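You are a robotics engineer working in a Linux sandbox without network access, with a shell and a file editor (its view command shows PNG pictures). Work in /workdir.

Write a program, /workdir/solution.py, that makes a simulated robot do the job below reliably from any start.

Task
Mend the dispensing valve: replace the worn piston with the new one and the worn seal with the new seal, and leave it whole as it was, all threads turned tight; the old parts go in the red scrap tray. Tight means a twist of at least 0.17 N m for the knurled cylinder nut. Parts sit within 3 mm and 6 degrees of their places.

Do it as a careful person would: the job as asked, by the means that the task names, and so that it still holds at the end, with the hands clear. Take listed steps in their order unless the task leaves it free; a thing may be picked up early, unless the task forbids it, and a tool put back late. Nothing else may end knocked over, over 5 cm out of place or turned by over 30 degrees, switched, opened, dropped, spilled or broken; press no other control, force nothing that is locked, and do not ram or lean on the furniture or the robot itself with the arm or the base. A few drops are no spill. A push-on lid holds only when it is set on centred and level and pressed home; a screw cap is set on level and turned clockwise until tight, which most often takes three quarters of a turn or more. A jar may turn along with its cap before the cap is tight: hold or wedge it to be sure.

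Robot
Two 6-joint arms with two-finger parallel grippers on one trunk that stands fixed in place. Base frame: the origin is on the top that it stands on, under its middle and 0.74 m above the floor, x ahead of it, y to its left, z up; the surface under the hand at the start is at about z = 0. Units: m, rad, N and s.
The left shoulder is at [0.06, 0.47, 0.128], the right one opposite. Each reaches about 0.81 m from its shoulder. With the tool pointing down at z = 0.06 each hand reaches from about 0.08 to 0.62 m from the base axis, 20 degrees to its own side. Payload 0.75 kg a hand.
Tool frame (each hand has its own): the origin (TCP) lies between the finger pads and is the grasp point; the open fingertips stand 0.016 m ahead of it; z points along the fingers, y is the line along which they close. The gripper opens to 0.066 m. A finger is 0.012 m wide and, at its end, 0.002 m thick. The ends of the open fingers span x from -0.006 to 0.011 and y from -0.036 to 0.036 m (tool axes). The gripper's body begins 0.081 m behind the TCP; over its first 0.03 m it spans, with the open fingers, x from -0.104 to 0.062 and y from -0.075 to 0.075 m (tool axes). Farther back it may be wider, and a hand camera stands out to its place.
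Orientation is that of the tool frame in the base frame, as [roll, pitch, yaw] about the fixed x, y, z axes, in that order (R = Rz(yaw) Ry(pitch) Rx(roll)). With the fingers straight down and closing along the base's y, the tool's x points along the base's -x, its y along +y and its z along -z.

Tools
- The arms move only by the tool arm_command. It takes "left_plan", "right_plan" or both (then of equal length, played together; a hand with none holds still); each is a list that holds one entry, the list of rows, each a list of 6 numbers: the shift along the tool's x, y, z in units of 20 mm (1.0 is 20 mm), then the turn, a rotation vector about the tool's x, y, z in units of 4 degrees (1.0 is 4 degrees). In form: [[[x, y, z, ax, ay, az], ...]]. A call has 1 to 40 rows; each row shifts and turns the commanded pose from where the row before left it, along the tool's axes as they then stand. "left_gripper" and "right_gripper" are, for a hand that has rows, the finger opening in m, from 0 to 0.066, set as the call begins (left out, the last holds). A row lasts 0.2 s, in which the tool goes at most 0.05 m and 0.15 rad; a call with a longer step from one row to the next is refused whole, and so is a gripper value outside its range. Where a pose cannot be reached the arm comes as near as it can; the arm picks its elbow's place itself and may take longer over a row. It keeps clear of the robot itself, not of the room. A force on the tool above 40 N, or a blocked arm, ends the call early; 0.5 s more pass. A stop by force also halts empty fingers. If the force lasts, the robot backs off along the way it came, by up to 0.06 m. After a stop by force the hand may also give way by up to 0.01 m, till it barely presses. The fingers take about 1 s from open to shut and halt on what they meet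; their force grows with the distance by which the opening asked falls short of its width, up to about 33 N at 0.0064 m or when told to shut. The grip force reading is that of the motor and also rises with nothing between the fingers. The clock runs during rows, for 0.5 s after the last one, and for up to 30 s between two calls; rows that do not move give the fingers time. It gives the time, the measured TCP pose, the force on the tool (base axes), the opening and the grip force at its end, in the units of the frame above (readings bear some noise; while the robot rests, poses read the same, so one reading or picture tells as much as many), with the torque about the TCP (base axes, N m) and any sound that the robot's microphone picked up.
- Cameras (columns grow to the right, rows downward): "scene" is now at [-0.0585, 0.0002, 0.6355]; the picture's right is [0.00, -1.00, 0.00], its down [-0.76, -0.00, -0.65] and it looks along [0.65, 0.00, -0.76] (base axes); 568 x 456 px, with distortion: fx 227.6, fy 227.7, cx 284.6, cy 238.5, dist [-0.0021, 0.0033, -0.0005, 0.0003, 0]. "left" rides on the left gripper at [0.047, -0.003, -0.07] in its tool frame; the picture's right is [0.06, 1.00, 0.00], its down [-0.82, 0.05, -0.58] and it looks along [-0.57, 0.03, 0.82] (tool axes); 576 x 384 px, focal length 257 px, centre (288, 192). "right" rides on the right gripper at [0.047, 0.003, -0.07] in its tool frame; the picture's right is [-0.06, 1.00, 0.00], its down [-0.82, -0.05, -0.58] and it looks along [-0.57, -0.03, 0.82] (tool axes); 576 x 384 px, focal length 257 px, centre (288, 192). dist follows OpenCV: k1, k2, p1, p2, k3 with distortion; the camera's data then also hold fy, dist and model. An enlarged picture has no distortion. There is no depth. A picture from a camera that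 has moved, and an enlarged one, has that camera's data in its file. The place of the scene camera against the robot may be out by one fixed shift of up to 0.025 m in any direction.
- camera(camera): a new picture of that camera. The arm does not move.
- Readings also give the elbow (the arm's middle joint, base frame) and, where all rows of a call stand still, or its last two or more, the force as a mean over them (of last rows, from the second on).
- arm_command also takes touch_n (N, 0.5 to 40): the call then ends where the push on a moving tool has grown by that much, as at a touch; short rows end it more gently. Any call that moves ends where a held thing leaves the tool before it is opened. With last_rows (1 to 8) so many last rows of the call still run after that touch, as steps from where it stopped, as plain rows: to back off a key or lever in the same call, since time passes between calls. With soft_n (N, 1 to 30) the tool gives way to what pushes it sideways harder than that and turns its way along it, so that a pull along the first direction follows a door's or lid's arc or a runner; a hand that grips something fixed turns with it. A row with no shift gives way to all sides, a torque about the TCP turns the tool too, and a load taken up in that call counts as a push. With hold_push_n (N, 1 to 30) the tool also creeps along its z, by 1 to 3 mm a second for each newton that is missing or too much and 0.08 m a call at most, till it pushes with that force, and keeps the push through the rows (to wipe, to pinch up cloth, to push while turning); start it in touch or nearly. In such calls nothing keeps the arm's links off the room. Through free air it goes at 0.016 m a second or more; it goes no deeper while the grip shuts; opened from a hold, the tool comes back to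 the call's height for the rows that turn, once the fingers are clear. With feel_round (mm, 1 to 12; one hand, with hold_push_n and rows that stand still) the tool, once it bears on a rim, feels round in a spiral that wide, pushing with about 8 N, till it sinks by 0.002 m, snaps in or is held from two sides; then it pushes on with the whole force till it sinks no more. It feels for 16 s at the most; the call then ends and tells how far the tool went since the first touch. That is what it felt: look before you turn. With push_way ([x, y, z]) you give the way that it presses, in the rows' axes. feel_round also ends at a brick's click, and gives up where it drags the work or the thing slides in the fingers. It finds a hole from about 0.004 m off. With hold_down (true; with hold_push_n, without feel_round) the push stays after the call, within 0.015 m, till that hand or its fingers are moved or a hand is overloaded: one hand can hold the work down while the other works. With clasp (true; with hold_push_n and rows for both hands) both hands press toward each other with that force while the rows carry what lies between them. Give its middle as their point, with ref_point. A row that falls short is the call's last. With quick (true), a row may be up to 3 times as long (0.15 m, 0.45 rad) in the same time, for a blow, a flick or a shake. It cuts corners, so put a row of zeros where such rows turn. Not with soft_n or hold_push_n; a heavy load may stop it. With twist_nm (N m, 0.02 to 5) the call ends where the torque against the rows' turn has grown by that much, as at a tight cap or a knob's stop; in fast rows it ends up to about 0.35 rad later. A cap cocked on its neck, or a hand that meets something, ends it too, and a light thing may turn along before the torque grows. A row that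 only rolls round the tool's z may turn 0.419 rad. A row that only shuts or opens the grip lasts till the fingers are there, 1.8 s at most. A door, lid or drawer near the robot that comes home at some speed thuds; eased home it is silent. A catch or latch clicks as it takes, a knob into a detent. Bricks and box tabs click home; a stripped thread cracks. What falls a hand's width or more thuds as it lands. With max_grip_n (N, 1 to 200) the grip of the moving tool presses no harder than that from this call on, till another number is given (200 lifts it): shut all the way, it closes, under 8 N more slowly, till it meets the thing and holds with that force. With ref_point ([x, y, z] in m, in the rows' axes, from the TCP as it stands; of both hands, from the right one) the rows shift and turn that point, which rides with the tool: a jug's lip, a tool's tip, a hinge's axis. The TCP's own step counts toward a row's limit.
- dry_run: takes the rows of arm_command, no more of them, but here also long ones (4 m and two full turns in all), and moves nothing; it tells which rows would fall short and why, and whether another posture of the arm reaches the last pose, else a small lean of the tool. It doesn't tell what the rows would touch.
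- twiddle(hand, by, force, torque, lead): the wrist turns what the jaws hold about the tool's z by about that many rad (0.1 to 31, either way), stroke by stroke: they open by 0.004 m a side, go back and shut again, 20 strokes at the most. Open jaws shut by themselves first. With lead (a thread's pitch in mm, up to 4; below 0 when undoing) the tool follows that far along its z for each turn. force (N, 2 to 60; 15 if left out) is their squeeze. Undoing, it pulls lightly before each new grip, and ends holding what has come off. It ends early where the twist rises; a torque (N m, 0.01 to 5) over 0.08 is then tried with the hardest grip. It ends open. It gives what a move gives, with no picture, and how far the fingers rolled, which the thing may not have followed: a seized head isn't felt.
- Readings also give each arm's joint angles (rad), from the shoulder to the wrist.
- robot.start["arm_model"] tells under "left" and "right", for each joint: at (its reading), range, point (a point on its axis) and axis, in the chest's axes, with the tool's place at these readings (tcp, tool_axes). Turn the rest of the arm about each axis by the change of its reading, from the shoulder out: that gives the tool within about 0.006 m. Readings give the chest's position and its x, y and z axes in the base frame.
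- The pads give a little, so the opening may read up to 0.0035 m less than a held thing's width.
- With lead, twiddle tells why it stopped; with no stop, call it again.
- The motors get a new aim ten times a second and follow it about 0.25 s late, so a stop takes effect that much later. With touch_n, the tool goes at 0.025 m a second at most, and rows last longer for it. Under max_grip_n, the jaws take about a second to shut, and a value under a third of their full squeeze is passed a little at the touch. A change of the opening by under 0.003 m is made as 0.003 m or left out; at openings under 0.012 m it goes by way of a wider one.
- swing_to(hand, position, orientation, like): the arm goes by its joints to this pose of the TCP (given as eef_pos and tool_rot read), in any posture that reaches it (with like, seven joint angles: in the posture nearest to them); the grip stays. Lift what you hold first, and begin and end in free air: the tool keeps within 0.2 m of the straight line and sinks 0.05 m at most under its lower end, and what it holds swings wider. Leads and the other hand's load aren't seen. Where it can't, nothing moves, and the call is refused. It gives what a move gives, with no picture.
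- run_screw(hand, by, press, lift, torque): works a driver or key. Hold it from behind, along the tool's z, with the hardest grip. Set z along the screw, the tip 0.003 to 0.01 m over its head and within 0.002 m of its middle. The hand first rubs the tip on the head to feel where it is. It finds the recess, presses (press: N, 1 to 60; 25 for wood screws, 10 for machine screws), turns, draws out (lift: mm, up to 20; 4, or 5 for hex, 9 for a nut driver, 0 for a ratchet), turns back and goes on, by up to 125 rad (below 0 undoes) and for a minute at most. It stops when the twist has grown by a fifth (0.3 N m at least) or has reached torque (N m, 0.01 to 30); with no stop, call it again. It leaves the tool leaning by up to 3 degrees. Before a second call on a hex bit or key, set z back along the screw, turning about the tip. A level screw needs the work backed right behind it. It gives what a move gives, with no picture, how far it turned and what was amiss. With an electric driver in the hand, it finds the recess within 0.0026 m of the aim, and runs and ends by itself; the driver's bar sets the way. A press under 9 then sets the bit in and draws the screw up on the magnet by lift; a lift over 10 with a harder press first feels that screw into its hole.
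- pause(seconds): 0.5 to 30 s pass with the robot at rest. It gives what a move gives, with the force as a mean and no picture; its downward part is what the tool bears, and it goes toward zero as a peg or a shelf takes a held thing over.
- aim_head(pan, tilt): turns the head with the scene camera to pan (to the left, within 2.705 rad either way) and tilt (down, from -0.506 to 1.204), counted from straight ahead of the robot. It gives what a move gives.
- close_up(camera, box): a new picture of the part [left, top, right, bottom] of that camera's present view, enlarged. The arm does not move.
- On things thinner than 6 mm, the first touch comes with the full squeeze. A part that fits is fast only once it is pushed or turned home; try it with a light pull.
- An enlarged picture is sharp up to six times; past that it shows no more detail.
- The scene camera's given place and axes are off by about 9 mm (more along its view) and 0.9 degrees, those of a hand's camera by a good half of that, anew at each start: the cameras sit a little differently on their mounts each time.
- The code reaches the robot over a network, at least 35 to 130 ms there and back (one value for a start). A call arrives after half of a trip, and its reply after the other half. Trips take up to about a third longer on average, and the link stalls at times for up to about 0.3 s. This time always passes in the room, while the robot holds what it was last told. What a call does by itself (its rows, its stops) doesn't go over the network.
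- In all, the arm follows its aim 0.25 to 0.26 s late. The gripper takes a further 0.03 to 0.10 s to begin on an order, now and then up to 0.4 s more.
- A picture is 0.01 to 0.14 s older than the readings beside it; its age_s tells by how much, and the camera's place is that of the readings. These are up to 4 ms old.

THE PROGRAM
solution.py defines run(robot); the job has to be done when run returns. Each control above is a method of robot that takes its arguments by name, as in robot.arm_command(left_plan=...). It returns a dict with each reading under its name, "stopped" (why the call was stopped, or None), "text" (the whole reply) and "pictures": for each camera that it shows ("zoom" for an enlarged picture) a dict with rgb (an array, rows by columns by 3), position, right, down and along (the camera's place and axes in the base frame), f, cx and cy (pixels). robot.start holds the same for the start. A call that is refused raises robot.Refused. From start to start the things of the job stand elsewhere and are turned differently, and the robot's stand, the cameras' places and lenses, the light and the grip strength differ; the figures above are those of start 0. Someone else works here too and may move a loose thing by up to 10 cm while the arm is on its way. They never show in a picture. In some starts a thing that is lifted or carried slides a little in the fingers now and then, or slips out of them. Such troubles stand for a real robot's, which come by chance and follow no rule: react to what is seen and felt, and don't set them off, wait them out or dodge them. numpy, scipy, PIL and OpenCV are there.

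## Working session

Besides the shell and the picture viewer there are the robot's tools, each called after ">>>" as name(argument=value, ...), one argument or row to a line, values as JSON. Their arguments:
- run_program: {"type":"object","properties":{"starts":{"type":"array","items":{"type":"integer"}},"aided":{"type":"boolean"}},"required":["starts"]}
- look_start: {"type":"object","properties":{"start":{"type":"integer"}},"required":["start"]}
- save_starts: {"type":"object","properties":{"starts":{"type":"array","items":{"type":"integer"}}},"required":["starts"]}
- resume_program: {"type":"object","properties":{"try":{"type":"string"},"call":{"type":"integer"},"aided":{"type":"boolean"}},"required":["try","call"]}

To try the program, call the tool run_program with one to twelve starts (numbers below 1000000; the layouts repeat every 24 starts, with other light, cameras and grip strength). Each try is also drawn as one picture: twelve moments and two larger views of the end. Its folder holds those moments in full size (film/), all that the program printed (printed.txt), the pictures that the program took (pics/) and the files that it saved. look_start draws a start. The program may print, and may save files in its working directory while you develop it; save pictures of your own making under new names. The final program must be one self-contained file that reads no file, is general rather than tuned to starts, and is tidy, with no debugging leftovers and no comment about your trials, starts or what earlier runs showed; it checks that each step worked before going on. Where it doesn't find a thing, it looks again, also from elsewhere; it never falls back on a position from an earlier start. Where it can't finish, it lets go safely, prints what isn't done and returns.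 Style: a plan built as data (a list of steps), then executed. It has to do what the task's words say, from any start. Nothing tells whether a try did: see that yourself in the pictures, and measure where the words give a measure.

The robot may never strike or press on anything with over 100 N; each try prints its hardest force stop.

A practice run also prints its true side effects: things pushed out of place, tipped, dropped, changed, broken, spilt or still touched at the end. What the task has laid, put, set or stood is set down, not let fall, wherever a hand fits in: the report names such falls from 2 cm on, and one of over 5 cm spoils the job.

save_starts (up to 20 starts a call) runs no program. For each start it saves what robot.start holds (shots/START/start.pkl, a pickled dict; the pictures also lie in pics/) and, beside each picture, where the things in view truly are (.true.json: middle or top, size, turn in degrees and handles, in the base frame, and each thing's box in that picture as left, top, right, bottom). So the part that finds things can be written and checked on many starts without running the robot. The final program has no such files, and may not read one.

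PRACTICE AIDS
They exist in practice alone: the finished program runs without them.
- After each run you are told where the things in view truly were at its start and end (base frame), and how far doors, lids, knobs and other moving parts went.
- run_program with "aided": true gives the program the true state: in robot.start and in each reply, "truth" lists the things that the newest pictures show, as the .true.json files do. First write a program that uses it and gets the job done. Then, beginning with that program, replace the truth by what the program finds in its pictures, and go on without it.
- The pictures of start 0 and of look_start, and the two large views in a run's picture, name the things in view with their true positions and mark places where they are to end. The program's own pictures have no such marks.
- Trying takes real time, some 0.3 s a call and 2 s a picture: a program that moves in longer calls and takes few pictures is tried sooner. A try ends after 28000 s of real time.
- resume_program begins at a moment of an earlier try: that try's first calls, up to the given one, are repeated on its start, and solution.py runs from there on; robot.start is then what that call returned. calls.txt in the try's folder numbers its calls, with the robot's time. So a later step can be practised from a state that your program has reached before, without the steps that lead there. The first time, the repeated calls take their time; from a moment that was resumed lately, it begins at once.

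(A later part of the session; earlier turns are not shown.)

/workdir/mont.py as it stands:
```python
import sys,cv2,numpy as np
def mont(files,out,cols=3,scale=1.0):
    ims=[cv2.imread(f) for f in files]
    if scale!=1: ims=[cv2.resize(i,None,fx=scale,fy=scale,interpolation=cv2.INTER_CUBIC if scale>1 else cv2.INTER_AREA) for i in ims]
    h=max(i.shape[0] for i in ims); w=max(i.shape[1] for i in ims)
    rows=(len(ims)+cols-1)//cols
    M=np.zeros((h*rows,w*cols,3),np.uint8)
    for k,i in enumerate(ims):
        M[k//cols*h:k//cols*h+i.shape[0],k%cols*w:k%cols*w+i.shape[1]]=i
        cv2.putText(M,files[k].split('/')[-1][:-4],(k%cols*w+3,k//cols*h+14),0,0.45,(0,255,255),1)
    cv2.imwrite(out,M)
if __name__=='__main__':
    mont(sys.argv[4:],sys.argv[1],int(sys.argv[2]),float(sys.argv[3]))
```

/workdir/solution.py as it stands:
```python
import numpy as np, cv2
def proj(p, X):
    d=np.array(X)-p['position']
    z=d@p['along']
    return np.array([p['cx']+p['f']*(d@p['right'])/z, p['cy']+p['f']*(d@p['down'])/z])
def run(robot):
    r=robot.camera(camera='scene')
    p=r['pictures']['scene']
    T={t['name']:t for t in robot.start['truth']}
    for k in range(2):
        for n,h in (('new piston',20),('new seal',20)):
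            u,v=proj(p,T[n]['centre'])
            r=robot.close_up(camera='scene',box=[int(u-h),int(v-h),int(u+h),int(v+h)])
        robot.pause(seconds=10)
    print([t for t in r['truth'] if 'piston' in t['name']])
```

>>> run_program(
  starts=[1,6,2,5],
  aided=true,
)

```text
start 1: the program ran to its end; ended at 21 s after 7 calls; force stops 0; side effects: none; picture: runs/005_start1/film.png
truly, at the start (base frame, m): new seal middle [0.459, 0.02, 0.011], turned -155.0 degrees; new piston middle [0.177, -0.088, 0.029], turned 90.0 degrees; blue air cylinder middle [0.3, 0.05, 0.098], turned -90.0 degrees; knurled cylinder nut middle [0.3, 0.079, 0.131], turned -90.0 degrees; knurled cylinder nut middle [0.3, 0.021, 0.131], turned -90.0 degrees; scrap top [0.3, 0.315, 0.004], turned -90.0 degrees; red scrap tray middle [0.3, 0.315, 0.014], turned -90.0 degrees; black valve coil middle [0.251, -0.385, 0.016], turned -90.0 degrees; blue valve coil middle [0.343, -0.385, 0.016], turned -90.0 degrees; manifold bar middle [0.272, -0.6, 0.035], turned -90.0 degrees; knurled coil nut middle [0.435, -0.466, 0.007], turned -90.0 degrees; blue valve coil middle [0.251, -0.323, 0.016], turned -90.0 degrees; black valve coil middle [0.343, -0.323, 0.016], turned -90.0 degrees; knurled coil nut middle [0.435, -0.408, 0.007], turned -90.0 degrees; knurled coil nut middle [0.435, -0.35, 0.007], turned -90.0 degrees; valve leaflet middle [0.606, 0.123, 0.133], turned -91.0 degrees
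truly, at the end (base frame, m): new seal middle [0.459, 0.02, 0.011], turned -155.0 degrees; new piston middle [0.177, -0.088, 0.029], turned 90.0 degrees; blue air cylinder middle [0.3, 0.05, 0.098], turned -90.0 degrees; knurled cylinder nut middle [0.3, 0.079, 0.131], turned -90.0 degrees; knurled cylinder nut middle [0.3, 0.021, 0.131], turned -90.0 degrees; scrap top [0.3, 0.315, 0.004], turned -90.0 degrees; red scrap tray middle [0.3, 0.315, 0.014], turned -90.0 degrees; black valve coil middle [0.251, -0.385, 0.016], turned -90.0 degrees; blue valve coil middle [0.343, -0.385, 0.016], turned -90.0 degrees; manifold bar middle [0.272, -0.6, 0.035], turned -90.0 degrees; knurled coil nut middle [0.435, -0.466, 0.007], turned -90.0 degrees; blue valve coil middle [0.251, -0.323, 0.016], turned -90.0 degrees; black valve coil middle [0.343, -0.323, 0.016], turned -90.0 degrees; knurled coil nut middle [0.435, -0.408, 0.007], turned -90.0 degrees; knurled coil nut middle [0.435, -0.35, 0.007], turned -90.0 degrees; valve leaflet middle [0.606, 0.123, 0.133], turned -91.0 degrees
[{'name': 'new piston', 'centre': [0.177, -0.088, 0.029], 'size': [0.033, 0.033, 0.058], 'yaw': 90.0, 'tilt': 0, 'foot_top_z': [0.0, 0.058]}]

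start 6: the program ran to its end; ended at 22 s after 7 calls; force stops 0; side effects: none; picture: runs/005_start6/film.png
truly, at the start (base frame, m): new seal middle [0.412, 0.054, 0.011], turned 123.0 degrees; new piston middle [0.179, -0.05, 0.017], turned 34.0 degrees; blue air cylinder middle [0.3, 0.05, 0.098], turned -90.0 degrees; knurled cylinder nut middle [0.3, 0.079, 0.131], turned -90.0 degrees; knurled cylinder nut middle [0.3, 0.021, 0.131], turned -90.0 degrees; scrap top [0.3, 0.315, 0.004], turned -90.0 degrees; piston holder middle [0.4, -0.085, 0.019], turned -90.0 degrees; red scrap tray middle [0.3, 0.315, 0.014], turned -90.0 degrees; valve leaflet middle [0.566, 0.016, 0.133], turned -97.0 degrees; blue valve coil middle [0.251, -0.323, 0.016], turned -90.0 degrees; black valve coil middle [0.343, -0.323, 0.016], turned -90.0 degrees; black valve coil middle [0.251, -0.385, 0.016], turned -90.0 degrees; knurled coil nut middle [0.435, -0.35, 0.007], turned -90.0 degrees; blue valve coil middle [0.343, -0.385, 0.016], turned -90.0 degrees
truly, at the end (base frame, m): new seal middle [0.412, 0.054, 0.011], turned 123.0 degrees; new piston middle [0.179, -0.05, 0.017], turned 34.0 degrees; blue air cylinder middle [0.3, 0.05, 0.098], turned -90.0 degrees; knurled cylinder nut middle [0.3, 0.079, 0.131], turned -90.0 degrees; knurled cylinder nut middle [0.3, 0.021, 0.131], turned -90.0 degrees; scrap top [0.3, 0.315, 0.004], turned -90.0 degrees; piston holder middle [0.4, -0.085, 0.019], turned -90.0 degrees; red scrap tray middle [0.3, 0.315, 0.014], turned -90.0 degrees; valve leaflet middle [0.566, 0.016, 0.133], turned -97.0 degrees; blue valve coil middle [0.251, -0.323, 0.016], turned -90.0 degrees; black valve coil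 middle [0.343, -0.323, 0.016], turned -90.0 degrees; black valve coil middle [0.251, -0.385, 0.016], turned -90.0 degrees; knurled coil nut middle [0.435, -0.35, 0.007], turned -90.0 degrees; blue valve coil middle [0.343, -0.385, 0.016], turned -90.0 degrees
[{'name': 'new piston', 'centre': [0.179, -0.05, 0.017], 'size': [0.033, 0.033, 0.058], 'yaw': 34.0, 'tilt': 90, 'foot_top_z': [-0.006, 0.04]}, {'name': 'piston holder', 'centre': [0.4, -0.085, 0.019], 'size': [0.06, 0.06, 0.038], 'yaw': -90.0, 'tilt': 0, 'foot_top_z': [0.0, 0.038]}]

start 2: the program ran to its end; ended at 22 s after 7 calls; force stops 0; side effects: none; picture: runs/005_start2/film.png
truly, at the start (base frame, m): new seal middle [0.162, -0.014, 0.011], turned 50.0 degrees; new piston middle [0.038, 0.143, 0.025], turned -120.0 degrees; blue air cylinder middle [0.25, 0.15, 0.098], turned -90.0 degrees; knurled cylinder nut middle [0.25, 0.179, 0.131], turned -90.0 degrees; knurled cylinder nut middle [0.25, 0.121, 0.131], turned -90.0 degrees; scrap top [0.25, 0.415, 0.004], turned -90.0 degrees; manifold bar middle [0.222, -0.5, 0.035], turned -90.0 degrees; red scrap tray middle [0.25, 0.415, 0.014], turned -90.0 degrees; knurled coil nut middle [0.385, -0.366, 0.007], turned -90.0 degrees; valve island leaflet middle [0.559, -0.5, 0.133], turned -90.0 degrees; valve leaflet middle [0.563, 0.234, 0.133], turned -89.0 degrees; blue valve coil middle [0.293, -0.285, 0.016], turned -90.0 degrees; knurled coil nut middle [0.385, -0.308, 0.007], turned -90.0 degrees; black valve coil middle [0.201, -0.285, 0.016], turned -90.0 degrees; knurled coil nut middle [0.385, -0.25, 0.007], turned -90.0 degrees; black valve coil middle [0.293, -0.223, 0.016], turned -90.0 degrees
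truly, at the end (base frame, m): new seal middle [0.162, -0.014, 0.011], turned 50.0 degrees; new piston middle [0.038, 0.143, 0.025], turned -120.0 degrees; blue air cylinder middle [0.25, 0.15, 0.098], turned -90.0 degrees; knurled cylinder nut middle [0.25, 0.179, 0.131], turned -90.0 degrees; knurled cylinder nut middle [0.25, 0.121, 0.131], turned -90.0 degrees; scrap top [0.25, 0.415, 0.004], turned -90.0 degrees; manifold bar middle [0.222, -0.5, 0.035], turned -90.0 degrees; red scrap tray middle [0.25, 0.415, 0.014], turned -90.0 degrees; knurled coil nut middle [0.385, -0.366, 0.007], turned -90.0 degrees; valve island leaflet middle [0.559, -0.5, 0.133], turned -90.0 degrees; valve leaflet middle [0.563, 0.234, 0.133], turned -89.0 degrees; blue valve coil middle [0.293, -0.285, 0.016], turned -90.0 degrees; knurled coil nut middle [0.385, -0.308, 0.007], turned -90.0 degrees; black valve coil middle [0.201, -0.285, 0.016], turned -90.0 degrees; knurled coil nut middle [0.385, -0.25, 0.007], turned -90.0 degrees; black valve coil middle [0.293, -0.223, 0.016], turned -90.0 degrees
[{'name': 'new piston', 'centre': [0.038, 0.143, 0.025], 'size': [0.033, 0.033, 0.058], 'yaw': -120.0, 'tilt': 136, 'foot_top_z': [-0.013, 0.062]}]

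start 5: the program ran to its end; ended at 21 s after 7 calls; force stops 0; side effects: none; picture: runs/005_start5/film.png
truly, at the start (base frame, m): new seal middle [0.195, 0.091, 0.011], turned 108.0 degrees; new piston middle [0.481, -0.107, 0.029], turned -14.0 degrees; blue air cylinder middle [0.3, 0.05, 0.098], turned -90.0 degrees; knurled cylinder nut middle [0.3, 0.079, 0.131], turned -90.0 degrees; knurled cylinder nut middle [0.3, 0.021, 0.131], turned -90.0 degrees; scrap top [0.3, 0.315, 0.004], turned -90.0 degrees; black valve coil middle [0.251, -0.385, 0.016], turned -90.0 degrees; blue valve coil middle [0.343, -0.385, 0.016], turned -90.0 degrees; manifold bar middle [0.272, -0.6, 0.035], turned -90.0 degrees; red scrap tray middle [0.3, 0.315, 0.014], turned -90.0 degrees; knurled coil nut middle [0.435, -0.466, 0.007], turned -90.0 degrees; blue valve coil middle [0.251, -0.323, 0.016], turned -90.0 degrees; black valve coil middle [0.343, -0.323, 0.016], turned -90.0 degrees; knurled coil nut middle [0.435, -0.408, 0.007], turned -90.0 degrees; knurled coil nut middle [0.435, -0.35, 0.007], turned -90.0 degrees; valve leaflet middle [0.55, 0.152, 0.133], turned -90.0 degrees
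truly, at the end (base frame, m): new seal middle [0.195, 0.091, 0.011], turned 108.0 degrees; new piston middle [0.481, -0.107, 0.029], turned -14.0 degrees; blue air cylinder middle [0.3, 0.05, 0.098], turned -90.0 degrees; knurled cylinder nut middle [0.3, 0.079, 0.131], turned -90.0 degrees; knurled cylinder nut middle [0.3, 0.021, 0.131], turned -90.0 degrees; scrap top [0.3, 0.315, 0.004], turned -90.0 degrees; black valve coil middle [0.251, -0.385, 0.016], turned -90.0 degrees; blue valve coil middle [0.343, -0.385, 0.016], turned -90.0 degrees; red scrap tray middle [0.3, 0.315, 0.014], turned -90.0 degrees; manifold bar middle [0.272, -0.6, 0.035], turned -90.0 degrees; knurled coil nut middle [0.435, -0.466, 0.007], turned -90.0 degrees; blue valve coil middle [0.251, -0.323, 0.016], turned -90.0 degrees; black valve coil middle [0.343, -0.323, 0.016], turned -90.0 degrees; knurled coil nut middle [0.435, -0.408, 0.007], turned -90.0 degrees; knurled coil nut middle [0.435, -0.35, 0.007], turned -90.0 degrees; valve leaflet middle [0.55, 0.152, 0.133], turned -90.0 degrees
[{'name': 'new piston', 'centre': [0.481, -0.107, 0.029], 'size': [0.033, 0.033, 0.058], 'yaw': -14.0, 'tilt': 0, 'foot_top_z': [0.0, 0.058]}]
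```

```bash
cd /workdir; python3 mont.py pics/a.png 4 0.8 runs/005_start{1,6,2,5}/pics/004_zoom.png runs/005_start{1,6,2,5}/pics/005_zoom.png
```

```text
[ WARN:0@0.008] global loadsave.cpp:275 findDecoder imread_('runs/005_start1/pics/004_zoom.png'): can't open/read file: check file path/integrity
[ WARN:0@0.008] global loadsave.cpp:275 findDecoder imread_('runs/005_start6/pics/004_zoom.png'): can't open/read file: check file path/integrity
[ WARN:0@0.008] global loadsave.cpp:275 findDecoder imread_('runs/005_start2/pics/004_zoom.png'): can't open/read file: check file path/integrity
[ WARN:0@0.008] global loadsave.cpp:275 findDecoder imread_('runs/005_start5/pics/004_zoom.png'): can't open/read file: check file path/integrity
[ WARN:0@0.008] global loadsave.cpp:275 findDecoder imread_('runs/005_start1/pics/005_zoom.png'): can't open/read file: check file path/integrity
[ WARN:0@0.008] global loadsave.cpp:275 findDecoder imread_('runs/005_start6/pics/005_zoom.png'): can't open/read file: check file path/integrity
[ WARN:0@0.008] global loadsave.cpp:275 findDecoder imread_('runs/005_start2/pics/005_zoom.png'): can't open/read file: check file path/integrity
[ WARN:0@0.008] global loadsave.cpp:275 findDecoder imread_('runs/005_start5/pics/005_zoom.png'): can't open/read file: check file path/integrity
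Traceback (most recent call last):
  File "/workdir/mont.py", line 13, in <module>
    mont(sys.argv[4:],sys.argv[1],int(sys.argv[2]),float(sys.argv[3]))
    ~~~~^^^^^^^^^^^^^^^^^^^^^^^^^^^^^^^^^^^^^^^^^^^^^^^^^^^^^^^^^^^^^^
  File "/workdir/mont.py", line 4, in mont
    if scale!=1: ims=[cv2.resize(i,None,fx=scale,fy=scale,interpolation=cv2.INTER_CUBIC if scale>1 else cv2.INTER_AREA) for i in ims]
                      ~~~~~~~~~~^^^^^^^^^^^^^^^^^^^^^^^^^^^^^^^^^^^^^^^^^^^^^^^^^^^^^^^^^^^^^^^^^^^^^^^^^^^^^^^^^^^^^^^
cv2.error: OpenCV(4.12.0) /io/opencv/modules/imgproc/src/resize.cpp:4208: error: (-215:Assertion failed) !ssize.empty() in function 'resize'
```

View /workdir/pics/a.png

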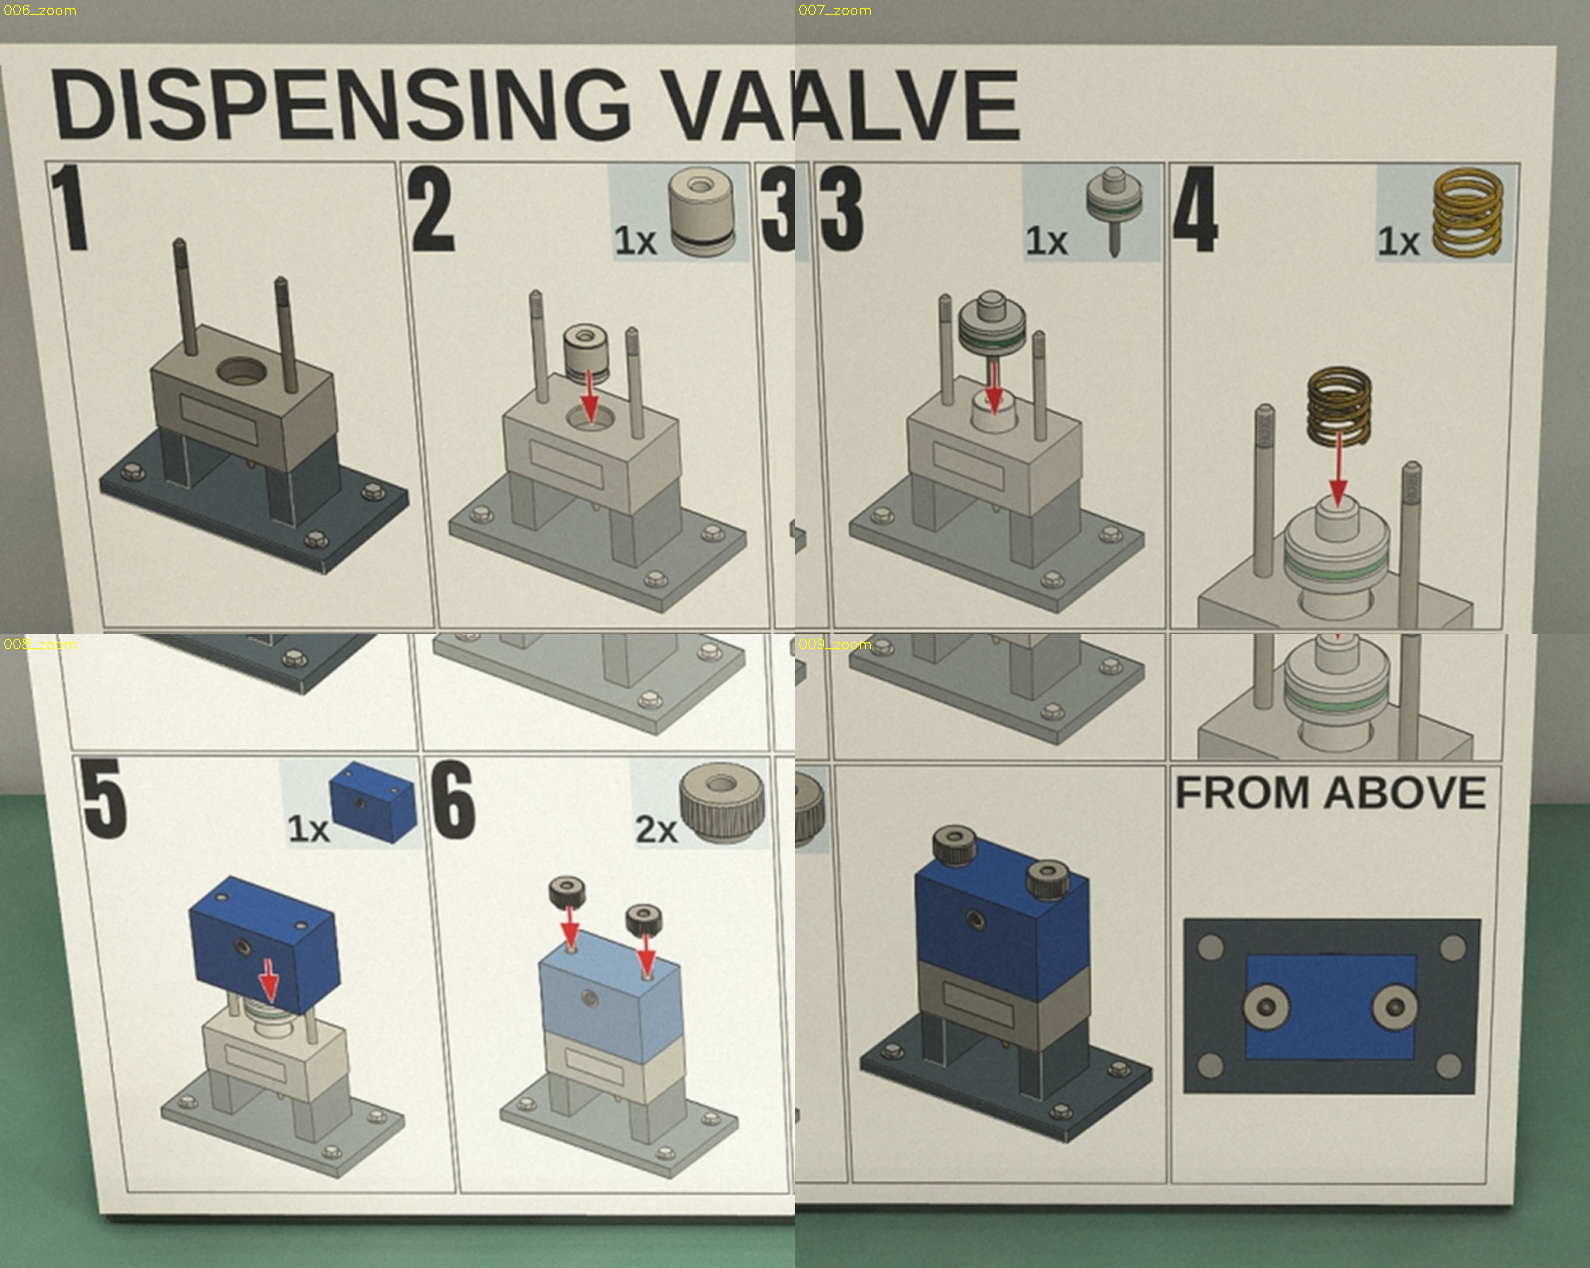

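View /workdir/runs/005_start6/film.png

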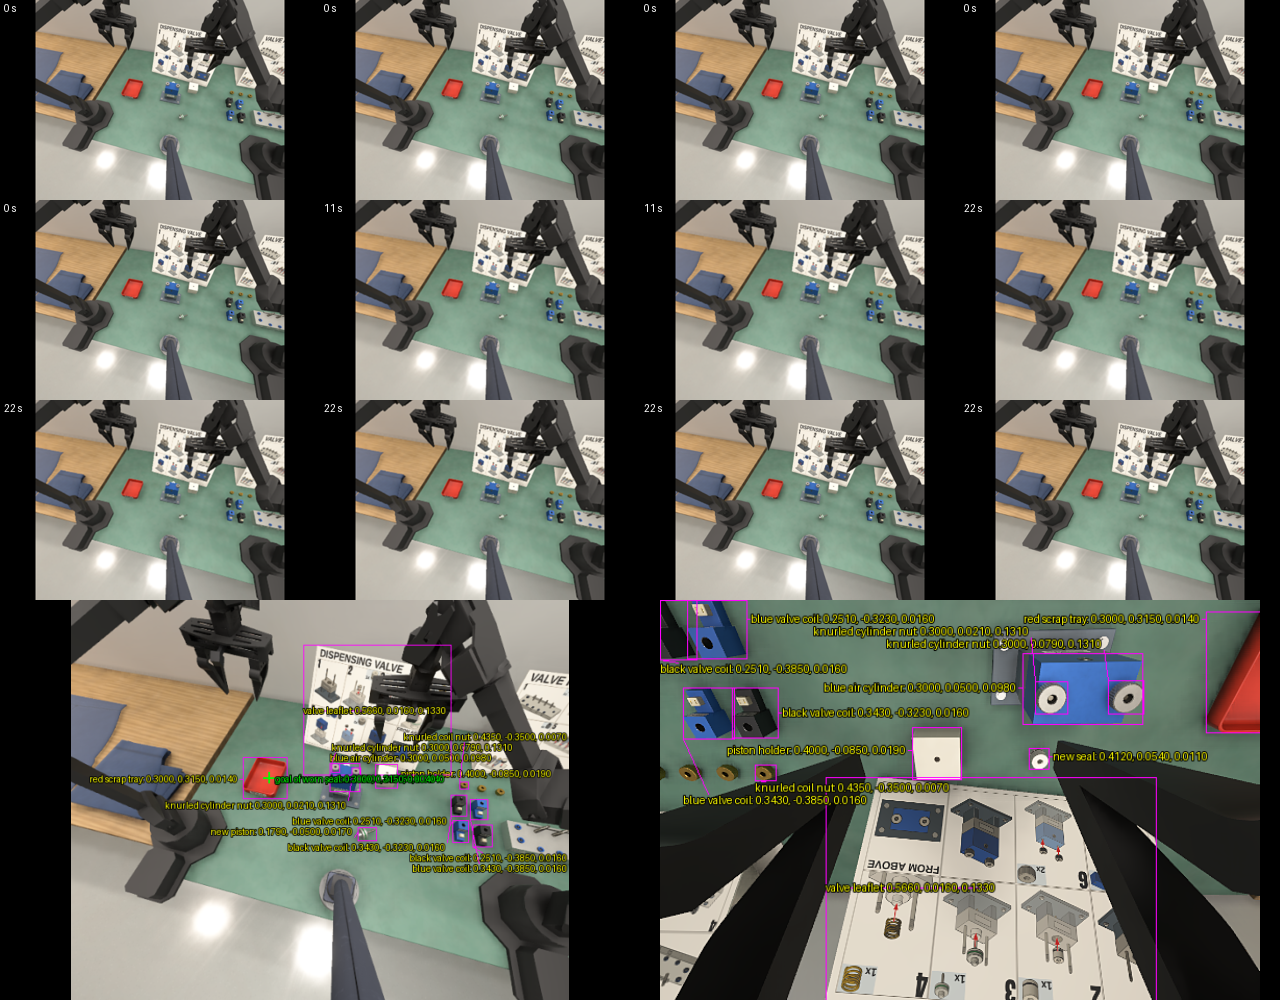

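```bash
cd /workdir; ls runs/005_start1/pics/*.png; python3 mont.py pics/a.png 4 0.75 runs/005_start{1,6,2,5}/pics/002_zoom.png runs/005_start{1,6,2,5}/pics/003_zoom.png
```

```text
runs/005_start1/pics/000_left.png
runs/005_start1/pics/000_right.png
runs/005_start1/pics/000_scene.png
runs/005_start1/pics/001_scene.png
runs/005_start1/pics/002_zoom.png
runs/005_start1/pics/003_zoom.png
runs/005_start1/pics/006_zoom.png
runs/005_start1/pics/007_zoom.png
```

View /workdir/pics/a.png

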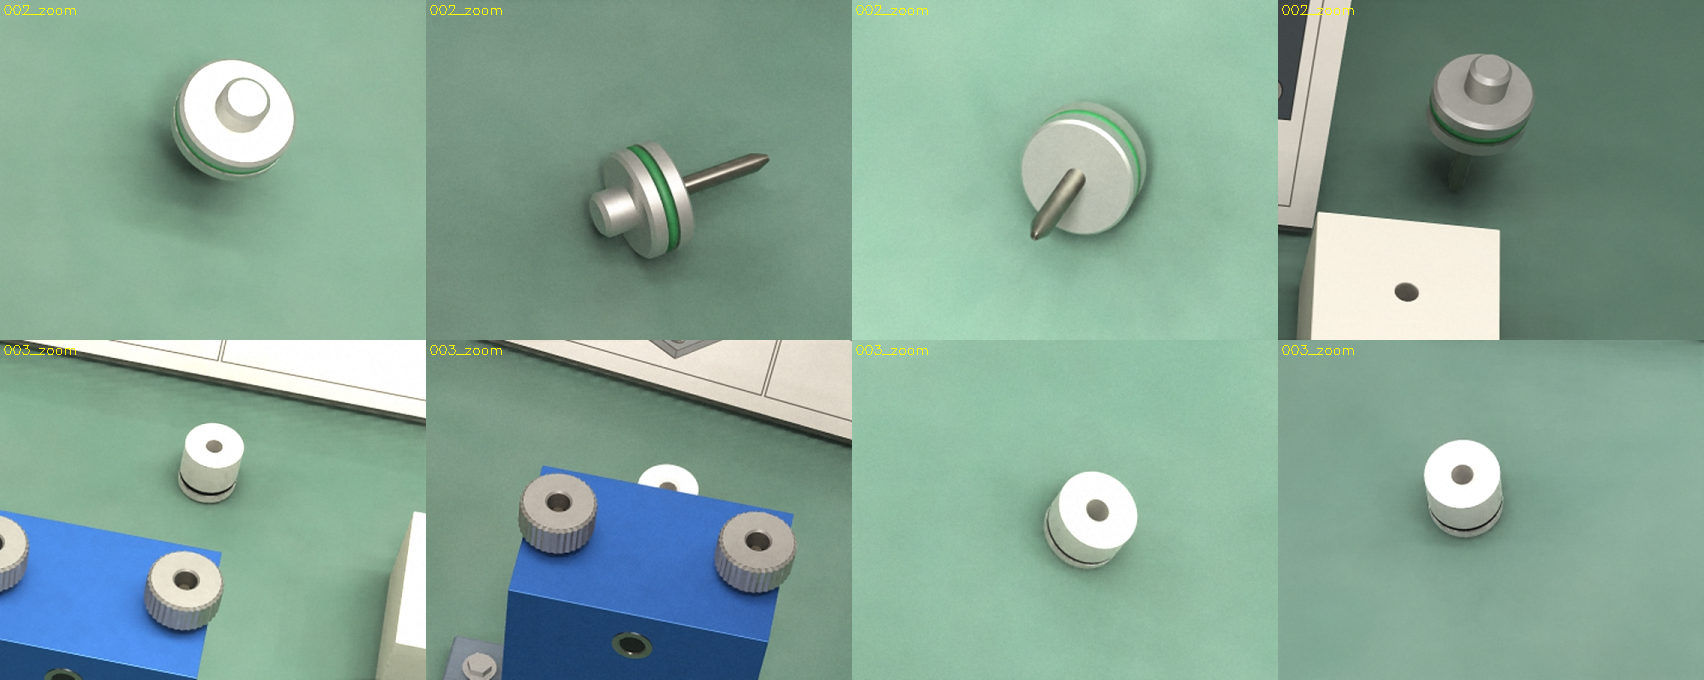

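```bash
cd /workdir
cat > base0.py <<'EOF'
import numpy as np, cv2, time, pickle
from scipy.spatial.transform import Rotation as Rot
np.set_printoptions(precision=4,suppress=True,linewidth=200)
def Rm(rpy): return Rot.from_euler('xyz',rpy).as_matrix()
def down(yaw): return Rot.from_euler('z',yaw).as_matrix()@np.diag([-1.,1,-1])
class Arm:
    def __init__(s,robot,h):
        s.r=robot; s.h=h; s.upd(robot.start); s.cp=s.p.copy(); s.cR=s.R.copy()
    def upd(s,r):
        s.last=r
        s.p=np.array(r[s.h+'_eef_pos']); s.R=Rm(r[s.h+'_tool_rot']); s.F=np.array(r[s.h+'_ft_force']); s.w=r[s.h+'_width']; s.q=np.array(r[s.h+'_joint angles'])
    def cmd(s,p,R=None,step=0.02,astep=0.1,still=0,grip=None,n=None,**kw):
        if R is None: R=s.cR
        p=np.array(p,float)
        rv=Rot.from_matrix(s.cR.T@R).as_rotvec()
        if n is None: n=int(max(1,np.ceil(np.linalg.norm(p-s.cp)/step),np.ceil(np.linalg.norm(rv)/astep)))
        rows=[]; Rk=s.cR.copy()
        for k in range(n):
            rows.append(list(Rk.T@(p-s.cp)/n/0.02)+list(np.degrees(rv)/n/4)); Rk=Rk@Rot.from_rotvec(rv/n).as_matrix()
        rows+=[[0.]*6]*still
        a={s.h+'_plan':[[[float(x) for x in r] for r in rows]]}
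        if grip is not None: a[s.h+'_gripper']=grip
        t=time.time()
        r=s.r.arm_command(**a,**kw); s.upd(r); s.cp=p; s.cR=R; s.dt=time.time()-t
        return r
    def show(s,tag=''):
        print(tag,'t=%.1f'%s.last['clock'],'p',s.p,'err mm',((s.p-s.cp)*1000).round(1),'rot',np.degrees(Rot.from_matrix(s.R@s.cR.T).as_rotvec()).round(2),'F',s.F,'T',s.last[s.h+'_ft_torque'],'w',s.w,s.last[s.h+'_gripper_force'],s.last['stopped'])
EOF
cat base0.py > solution.py; cat >> solution.py <<'EOF'
def run(robot):
    L=Arm(robot,'left')
    r=L.cmd(L.cp,still=2); print(r['text']); print(r.keys(), r['pictures'].keys(), L.dt)
    L.show()
    r=L.cmd(L.cp,still=2); L.show()
    r=L.cmd([0.3,0.05,0.2],down(0)); L.show()
    r=L.cmd(L.cp,still=2); L.show()
    r=L.cmd(L.cp,still=2); L.show()
    robot.camera(camera='left'); robot.camera(camera='scene')
    robot.close_up(camera='scene',box=[200,140,330,300])
    for ax in range(3):
        for sg in (1,1,1,1,1,-1,-1,-1,-1,-1):
            d=np.zeros(3); d[ax]=sg*0.001
            L.cmd(L.cp+d); L.show('%d %d'%(ax,sg))
    L.cmd(L.cp,grip=0.0,still=5); L.show()
    robot.camera(camera='left')
    L.cmd(L.cp,grip=0.021,still=5); L.show()
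    robot.camera(camera='left')
    L.cmd(L.cp,down(1.57),still=2); L.show()
    robot.close_up(camera='scene',box=[200,140,330,300])
    L.cmd(L.cp,down(3.1),still=2); L.show()
    robot.close_up(camera='scene',box=[200,140,330,300])
EOF
```

```text
(no output)
```

>>> run_program(
  starts=[0],
)

```text
start 0: the program ran to its end; ended at 41 s after 46 calls; force stops 0; side effects: none; picture: runs/006_start0/film.png
truly, at the start (base frame, m): new seal middle [0.4, 0.055, 0.011], turned -91.0 degrees; new piston middle [0.194, -0.207, 0.024], turned -102.0 degrees; blue air cylinder middle [0.3, 0.05, 0.098], turned -90.0 degrees; knurled cylinder nut middle [0.3, 0.079, 0.131], turned -90.0 degrees; knurled cylinder nut middle [0.3, 0.021, 0.131], turned -90.0 degrees; scrap top [0.3, 0.315, 0.004], turned -90.0 degrees; red scrap tray middle [0.3, 0.315, 0.014], turned -90.0 degrees; black valve coil middle [0.251, -0.385, 0.016], turned -90.0 degrees; blue valve coil middle [0.343, -0.385, 0.016], turned -90.0 degrees; manifold bar middle [0.272, -0.6, 0.035], turned -90.0 degrees; knurled coil nut middle [0.435, -0.466, 0.007], turned -90.0 degrees; blue valve coil middle [0.251, -0.323, 0.016], turned -90.0 degrees; black valve coil middle [0.343, -0.323, 0.016], turned -90.0 degrees; knurled coil nut middle [0.435, -0.408, 0.007], turned -90.0 degrees; knurled coil nut middle [0.435, -0.35, 0.007], turned -90.0 degrees; valve leaflet middle [0.616, 0.097, 0.133], turned -90.0 degrees
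truly, at the end (base frame, m): new seal middle [0.4, 0.055, 0.011], turned -91.0 degrees; new piston middle [0.194, -0.207, 0.024], turned -102.0 degrees; blue air cylinder middle [0.3, 0.05, 0.098], turned -90.0 degrees; knurled cylinder nut middle [0.3, 0.079, 0.131], turned -90.0 degrees; knurled cylinder nut middle [0.3, 0.021, 0.131], turned -90.0 degrees; scrap top [0.3, 0.315, 0.004], turned -90.0 degrees; piston holder middle [0.4, -0.085, 0.019], turned -90.0 degrees; red scrap tray middle [0.3, 0.315, 0.014], turned -90.0 degrees; valve leaflet middle [0.616, 0.097, 0.133], turned -90.0 degrees; black valve coil middle [0.251, -0.385, 0.016], turned -90.0 degrees; blue valve coil middle [0.343, -0.385, 0.016], turned -90.0 degrees; manifold bar middle [0.272, -0.6, 0.035], turned -90.0 degrees; knurled coil nut middle [0.435, -0.466, 0.007], turned -90.0 degrees; blue valve coil middle [0.251, -0.323, 0.016], turned -90.0 degrees; black valve coil middle [0.343, -0.323, 0.016], turned -90.0 degrees; knurled coil nut middle [0.435, -0.408, 0.007], turned -90.0 degrees
9] F [-3.4  6.2 -5. ] T [-0.14, -0.04, 0.02] w 0.0661 0.1 None
1 -1 t=21.2 p [0.3004 0.0518 0.1921] err mm [ 0.4 -0.2 -7.9] rot [ 1.12  0.17 -0.09] F [-4.1  7.  -6.7] T [-0.2, -0.02, -0.01] w 0.0661 0.0 None
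1 -1 t=22.0 p [0.3009 0.0511 0.1947] err mm [ 0.9  0.1 -5.3] rot [ 0.78 -0.   -0.09] F [-4.8  9.4 -5.9] T [-0.26, -0.12, -0.05] w 0.0661 0.1 None
1 -1 t=22.7 p [0.3012 0.0502 0.1963] err mm [ 1.2  0.2 -3.7] rot [ 0.61 -0.12 -0.09] F [-6.3 10.7 -6.8] T [-0.27, -0.09, -0.05] w 0.0661 0.1 None
2 1 t=23.5 p [0.3006 0.0506 0.1971] err mm [ 0.6  0.6 -3.9] rot [ 0.72 -0.12 -0.09] F [-6.  11.4 -6.2] T [-0.27, -0.08, -0.03] w 0.0661 0.0 None
2 1 t=24.2 p [0.3007 0.0502 0.1979] err mm [ 0.7  0.2 -4.1] rot [ 0.72 -0.12 -0.09] F [-5.6 11.4 -5.3] T [-0.25, -0.12, -0.07] w 0.0661 0.1 None
2 1 t=25.0 p [0.3004 0.0502 0.1984] err mm [ 0.4  0.2 -4.6] rot [ 0.72 -0.12 -0.09] F [-6.1  9.8 -6.5] T [-0.3, -0.11, -0.03] w 0.0661 0.1 None
2 1 t=25.7 p [0.3002 0.0504 0.2   ] err mm [ 0.2  0.4 -4. ] rot [ 0.61 -0.12 -0.09] F [-6.3 10.4 -5.9] T [-0.29, -0.1, -0.03] w 0.0661 0.1 None
2 1 t=26.5 p [0.3004 0.05   0.2015] err mm [ 0.4  0.  -3.5] rot [ 0.49 -0.17 -0.09] F [-5.6 10.6 -6.4] T [-0.25, -0.09, -0.05] w 0.0661 0.1 None
2 -1 t=27.2 p [0.3005 0.0499 0.2019] err mm [ 0.5 -0.1 -2.1] rot [ 0.49 -0.17 -0.09] F [-0.8  1.4 -0.3] T [-0.03, 0.06, 0.01] w 0.0661 0.0 None
2 -1 t=28.0 p [0.3005 0.0498 0.2019] err mm [ 0.5 -0.2 -1.1] rot [ 0.49 -0.17 -0.09] F [ 2.4 -4.   4.1] T [0.21, 0.18, 0.0] w 0.0661 0.1 None
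2 -1 t=28.7 p [0.3006 0.0495 0.2012] err mm [ 0.6 -0.5 -0.8] rot [ 0.38 -0.17 -0.09] F [ 3.4 -6.4  5.5] T [0.25, 0.19, -0.03] w 0.0661 0.1 None
2 -1 t=29.5 p [0.3005 0.0495 0.2001] err mm [ 0.5 -0.5 -0.9] rot [ 0.49 -0.17 -0.09] F [ 3.9 -5.1  5.2] T [0.22, 0.17, -0.04] w 0.0661 0.0 None
2 -1 t=30.2 p [0.3006 0.0492 0.1996] err mm [ 0.6 -0.8 -0.4] rot [ 0.38 -0.29 -0.09] F [ 3.  -5.7  5.1] T [0.26, 0.17, -0.02] w 0.0661 0.0 None
 t=32.8 p [0.3009 0.0489 0.1988] err mm [ 0.9 -1.1 -1.2] rot [ 0.38 -0.29 -0.09] F [ 2.3 -4.9  3.8] T [0.26, 0.07, 0.02] w 0.0 26.1 None
 t=35.0 p [0.3009 0.0489 0.1985] err mm [ 0.9 -1.1 -1.5] rot [ 0.38 -0.29 -0.09] F [ 0.3 -1.4  1.1] T [0.1, 0.03, -0.02] w 0.021 0.1 None
 t=39.2 p [0.3007 0.0494 0.1974] err mm [ 0.7 -0.6 -2.6] rot [ 0.57 -0.09 -0.14] F [-1.3  1.7  0. ] T [0.04, -0.03, -0.01] w 0.021 0.1 None
 t=41.0 p [0.3014 0.0501 0.1978] err mm [ 1.4  0.1 -2.2] rot [  0.58   0.26 -62.71] F [-4.5  4.6 -2.9] T [-0.22, -0.14, -0.04] w 0.021 0.1 None
```

```bash
cd /workdir; head -60 runs/006_start0/printed.txt | cut -c1-170; python3 mont.py pics/a.png 3 1 $(ls runs/006_start0/pics/*.png | tail -n +4); ls runs/006_start0/pics/*.png | wc -l
```

```text
clock: 1.1
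left_eef_pos: [0.3198, 0.2715, 0.289]
left_tool_rot: [3.133, -0.007, 3.141]
left_ft_force: [2.9, -1.1, 2.1]
left_mean force: [2.45, -1.24, 3.05]
left_ft_torque: [0.03, 0.21, -0.06]
left_width: 0.0661
left_gripper_force: 0.1
left_joint angles: [0.654, -0.082, 0.0, 1.463, -0.002, 1.773, 0.653]
left_elbow: [0.0869, 0.4489, 0.432]
right_eef_pos: [0.3005, -0.4699, 0.3262]
right_tool_rot: [-3.14, -0.007, -3.138]
right_ft_force: [-0.8, -0.4, -0.7]
right_mean force: [-0.47, -0.35, -0.54]
right_ft_torque: [0.02, -0.18, 0.0]
right_width: 0.0661
right_gripper_force: 0.1
right_joint angles: [0.002, -0.335, 0.0, 1.585, -0.002, 1.901, -0.003]
right_elbow: [0.017, -0.47, 0.4309]
left joints allow a turn about the tool's z of: [3.665, -2.269]
chest position: [0.0001, -0.0001, 0.1283]
chest axes: [[1.0, 0.0, 0.0], [0.0, 1.0, 0.0], [0.0, 0.0, 1.0]]
head pan, tilt: [0.002, 0.869]
dict_keys(['stopped', 'text', 'clock', 'left_eef_pos', 'left_tool_rot', 'left_ft_force', 'left_mean force', 'left_ft_torque', 'left_width', 'left_gripper_force', 'left_jo
 t=1.1 p [0.3198 0.2715 0.289 ] err mm [0.2 0.2 0. ] rot [ 0.11 -0.11 -0.  ] F [ 2.9 -1.1  2.1] T [0.03, 0.21, -0.06] w 0.0661 0.1 None
 t=2.3 p [0.3197 0.2715 0.2889] err mm [ 0.1  0.2 -0.1] rot [ 0.11 -0.11 -0.  ] F [ 2.1 -1.1  1.9] T [0.05, 0.18, 0.0] w 0.0661 0.0 None
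 t=5.2 p [0.3003 0.0524 0.2   ] err mm [0.3 2.4 0. ] rot [ 0.02 -0.29 -0.03] F [-8.3 13.5 -5.4] T [-0.25, -0.12, -0.02] w 0.0661 0.0 None
 t=6.4 p [0.3005 0.0513 0.2001] err mm [0.5 1.3 0.1] rot [ 0.21 -0.29 -0.02] F [-7.  13.3 -6.1] T [-0.31, -0.09, -0.02] w 0.0661 0.0 None
 t=7.5 p [0.3005 0.0511 0.2002] err mm [0.5 1.1 0.2] rot [ 0.21 -0.29 -0.02] F [-6.5 11.8 -5.9] T [-0.28, -0.06, -0.02] w 0.0661 0.1 None
0 1 t=8.4 p [0.3005 0.051  0.2003] err mm [-0.5  1.   0.3] rot [ 0.21 -0.29 -0.02] F [-2.2  5.9 -1.7] T [-0.08, 0.04, -0.03] w 0.0661 0.0 None
0 1 t=9.2 p [0.3006 0.051  0.2001] err mm [-1.4  1.   0.1] rot [ 0.21 -0.29 -0.02] F [-6.  11.1 -4. ] T [-0.16, 0.03, -0.01] w 0.0661 0.1 None
0 1 t=9.9 p [0.3011 0.0505 0.2001] err mm [-1.9  0.5  0.1] rot [ 0.21 -0.29 -0.02] F [-7.8 12.6 -6.5] T [-0.28, -0.08, 0.0] w 0.0661 0.1 None
0 1 t=10.7 p [0.3013 0.0504 0.2002] err mm [-2.7  0.4  0.2] rot [ 0.21 -0.29 -0.02] F [-6.9 13.2 -5.8] T [-0.29, -0.09, 0.02] w 0.0661 0.1 None
0 1 t=11.4 p [0.3022 0.0494 0.2004] err mm [-2.8 -0.6  0.4] rot [ 0.21 -0.29 -0.02] F [-8.  13.4 -7.7] T [-0.26, -0.1, 0.03] w 0.0661 0.1 None
0 -1 t=12.2 p [0.3026 0.0496 0.2005] err mm [-1.4 -0.4  0.5] rot [ 0.21 -0.29 -0.02] F [-7.1 12.3 -6.5] T [-0.28, -0.13, 0.01] w 0.0661 0.1 None
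0 -1 t=12.9 p [0.3027 0.0496 0.2005] err mm [-0.3 -0.4  0.5] rot [ 0.21 -0.29 -0.02] F [-0.6  1.5 -0.4] T [0.03, 0.13, 0.01] w 0.0661 0.1 None
0 -1 t=13.7 p [0.3026 0.0497 0.2   ] err mm [ 0.6 -0.3  0. ] rot [ 0.26 -0.29 -0.02] F [ 3.6 -4.8  5. ] T [0.2, 0.18, -0.02] w 0.0661 0.0 None
0 -1 t=14.5 p [0.3023 0.0501 0.1997] err mm [ 1.3  0.1 -0.3] rot [ 0.38 -0.23  0.02] F [ 3.9 -5.2  5.1] T [0.2, 0.17, -0.05] w 0.0661 0.0 None
0 -1 t=15.3 p [0.3014 0.05   0.1984] err mm [ 1.4  0.  -1.6] rot [ 0.49 -0.11 -0.09] F [ 4.3 -5.5  4.8] T [0.24, 0.19, -0.03] w 0.0661 0.0 None
1 1 t=16.0 p [0.301  0.0505 0.1961] err mm [ 1.  -0.5 -3.9] rot [ 0.78 -0.   -0.09] F [ 5.4 -7.7  5.1] T [0.2, 0.2, -0.01] w 0.0661 0.1 None
1 1 t=16.8 p [0.3007 0.0509 0.1934] err mm [ 0.7 -1.1 -6.6] rot [ 1.01  0.11 -0.09] F [ 5.5 -9.2  4.1] T [0.2, 0.16, -0.01] w 0.0661 0.1 None
1 1 t=17.5 p [0.3006 0.0509 0.1933] err mm [ 0.6 -2.1 -6.7] rot [ 1.01  0.11 -0.09] F [ 4.9 -8.8  3.9] T [0.16, 0.18, -0.02] w 0.0661 0.0 None
1 1 t=18.3 p [0.3003 0.0515 0.1919] err mm [ 0.3 -2.5 -8.1] rot [ 1.07  0.17 -0.09] F [  5.4 -11.9   4.1] T [0.26, 0.19, 0.01] w 0.0661 0.1 None
1 1 t=19.0 p [0.3003 0.0518 0.1911] err mm [ 0.3 -3.2 -8.9] rot [ 1.29  0.29 -0.09] F [  6.2 -12.1   4.7] T [0.21, 0.17, 0.02] w 0.0661 0.0 None
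1 -1 t=19.8 p [0.3003 0.0519 0.1911] err mm [ 0.3 -2.1 -8.9] rot [ 1.29  0.29 -0.09] F [ 1.4 -2.6 -1.1] T [-0.01, 0.09, 0.01] w 0.0661 0.1 None
1 -1 t=20.5 p [0.3004 0.0519 0.1912] err mm [ 0.4 -1.1 -8.8] rot [ 1.24  0.17 -0.09] F [-3.4  6.2 -5. ] T [-0.14, -0.04, 0.02] w 0.0661 0.1 None
1 -1 t=21.2 p [0.3004 0.0518 0.1921] err mm [ 0.4 -0.2 -7.9] rot [ 1.12  0.17 -0.09] F [-4.1  7.  -6.7] T [-0.2, -0.02, -0.01] w 0.0661 0.0 None
1 -1 t=22.0 p [0.3009 0.0511 0.1947] err mm [ 0.9  0.1 -5.3] rot [ 0.78 -0.   -0.09] F [-4.8  9.4 -5.9] T [-0.26, -0.12, -0.05] w 0.0661 0.1 None
1 -1 t=22.7 p [0.3012 0.0502 0.1963] err mm [ 1.2  0.2 -3.7] rot [ 0.61 -0.12 -0.09] F [-6.3 10.7 -6.8] T [-0.27, -0.09, -0.05] w 0.0661 0.1 None
2 1 t=23.5 p [0.3006 0.0506 0.1971] err mm [ 0.6  0.6 -3.9] rot [ 0.72 -0.12 -0.09] F [-6.  11.4 -6.2] T [-0.27, -0.08, -0.03] w 0.0661 0.0 None
2 1 t=24.2 p [0.3007 0.0502 0.1979] err mm [ 0.7  0.2 -4.1] rot [ 0.72 -0.12 -0.09] F [-5.6 11.4 -5.3] T [-0.25, -0.12, -0.07] w 0.0661 0.1 None
2 1 t=25.0 p [0.3004 0.0502 0.1984] err mm [ 0.4  0.2 -4.6] rot [ 0.72 -0.12 -0.09] F [-6.1  9.8 -6.5] T [-0.3, -0.11, -0.03] w 0.0661 0.1 None
2 1 t=25.7 p [0.3002 0.0504 0.2   ] err mm [ 0.2  0.4 -4. ] rot [ 0.61 -0.12 -0.09] F [-6.3 10.4 -5.9] T [-0.29, -0.1, -0.03] w 0.0661 0.1 None
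2 1 t=26.5 p [0.3004 0.05   0.2015] err mm [ 0.4  0.  -3.5] rot [ 0.49 -0.17 -0.09] F [-5.6 10.6 -6.4] T [-0.25, -0.09, -0.05] w 0.0661 0.1 None
2 -1 t=27.2 p [0.3005 0.0499 0.2019] err mm [ 0.5 -0.1 -2.1] rot [ 0.49 -0.17 -0.09] F [-0.8  1.4 -0.3] T [-0.03, 0.06, 0.01] w 0.0661 0.0 None
2 -1 t=28.0 p [0.3005 0.0498 0.2019] err mm [ 0.5 -0.2 -1.1] rot [ 0.49 -0.17 -0.09] F [ 2.4 -4.   4.1] T [0.21, 0.18, 0.0] w 0.0661 0.1 None
2 -1 t=28.7 p [0.3006 0.0495 0.2012] err mm [ 0.6 -0.5 -0.8] rot [ 0.38 -0.17 -0.09] F [ 3.4 -6.4  5.5] T [0.25, 0.19, -0.03] w 0.0661 0.1 None
2 -1 t=29.5 p [0.3005 0.0495 0.2001] err mm [ 0.5 -0.5 -0.9] rot [ 0.49 -0.17 -0.09] F [ 3.9 -5.1  5.2] T [0.22, 0.17, -0.04] w 0.0661 0.0 None
2 -1 t=30.2 p [0.3006 0.0492 0.1996] err mm [ 0.6 -0.8 -0.4] rot [ 0.38 -0.29 -0.09] F [ 3.  -5.7  5.1] T [0.26, 0.17, -0.02] w 0.0661 0.0 None
 t=32.8 p [0.3009 0.0489 0.1988] err mm [ 0.9 -1.1 -1.2] rot [ 0.38 -0.29 -0.09] F [ 2.3 -4.9  3.8] T [0.26, 0.07, 0.02] w 0.0 26.1 None
10
```

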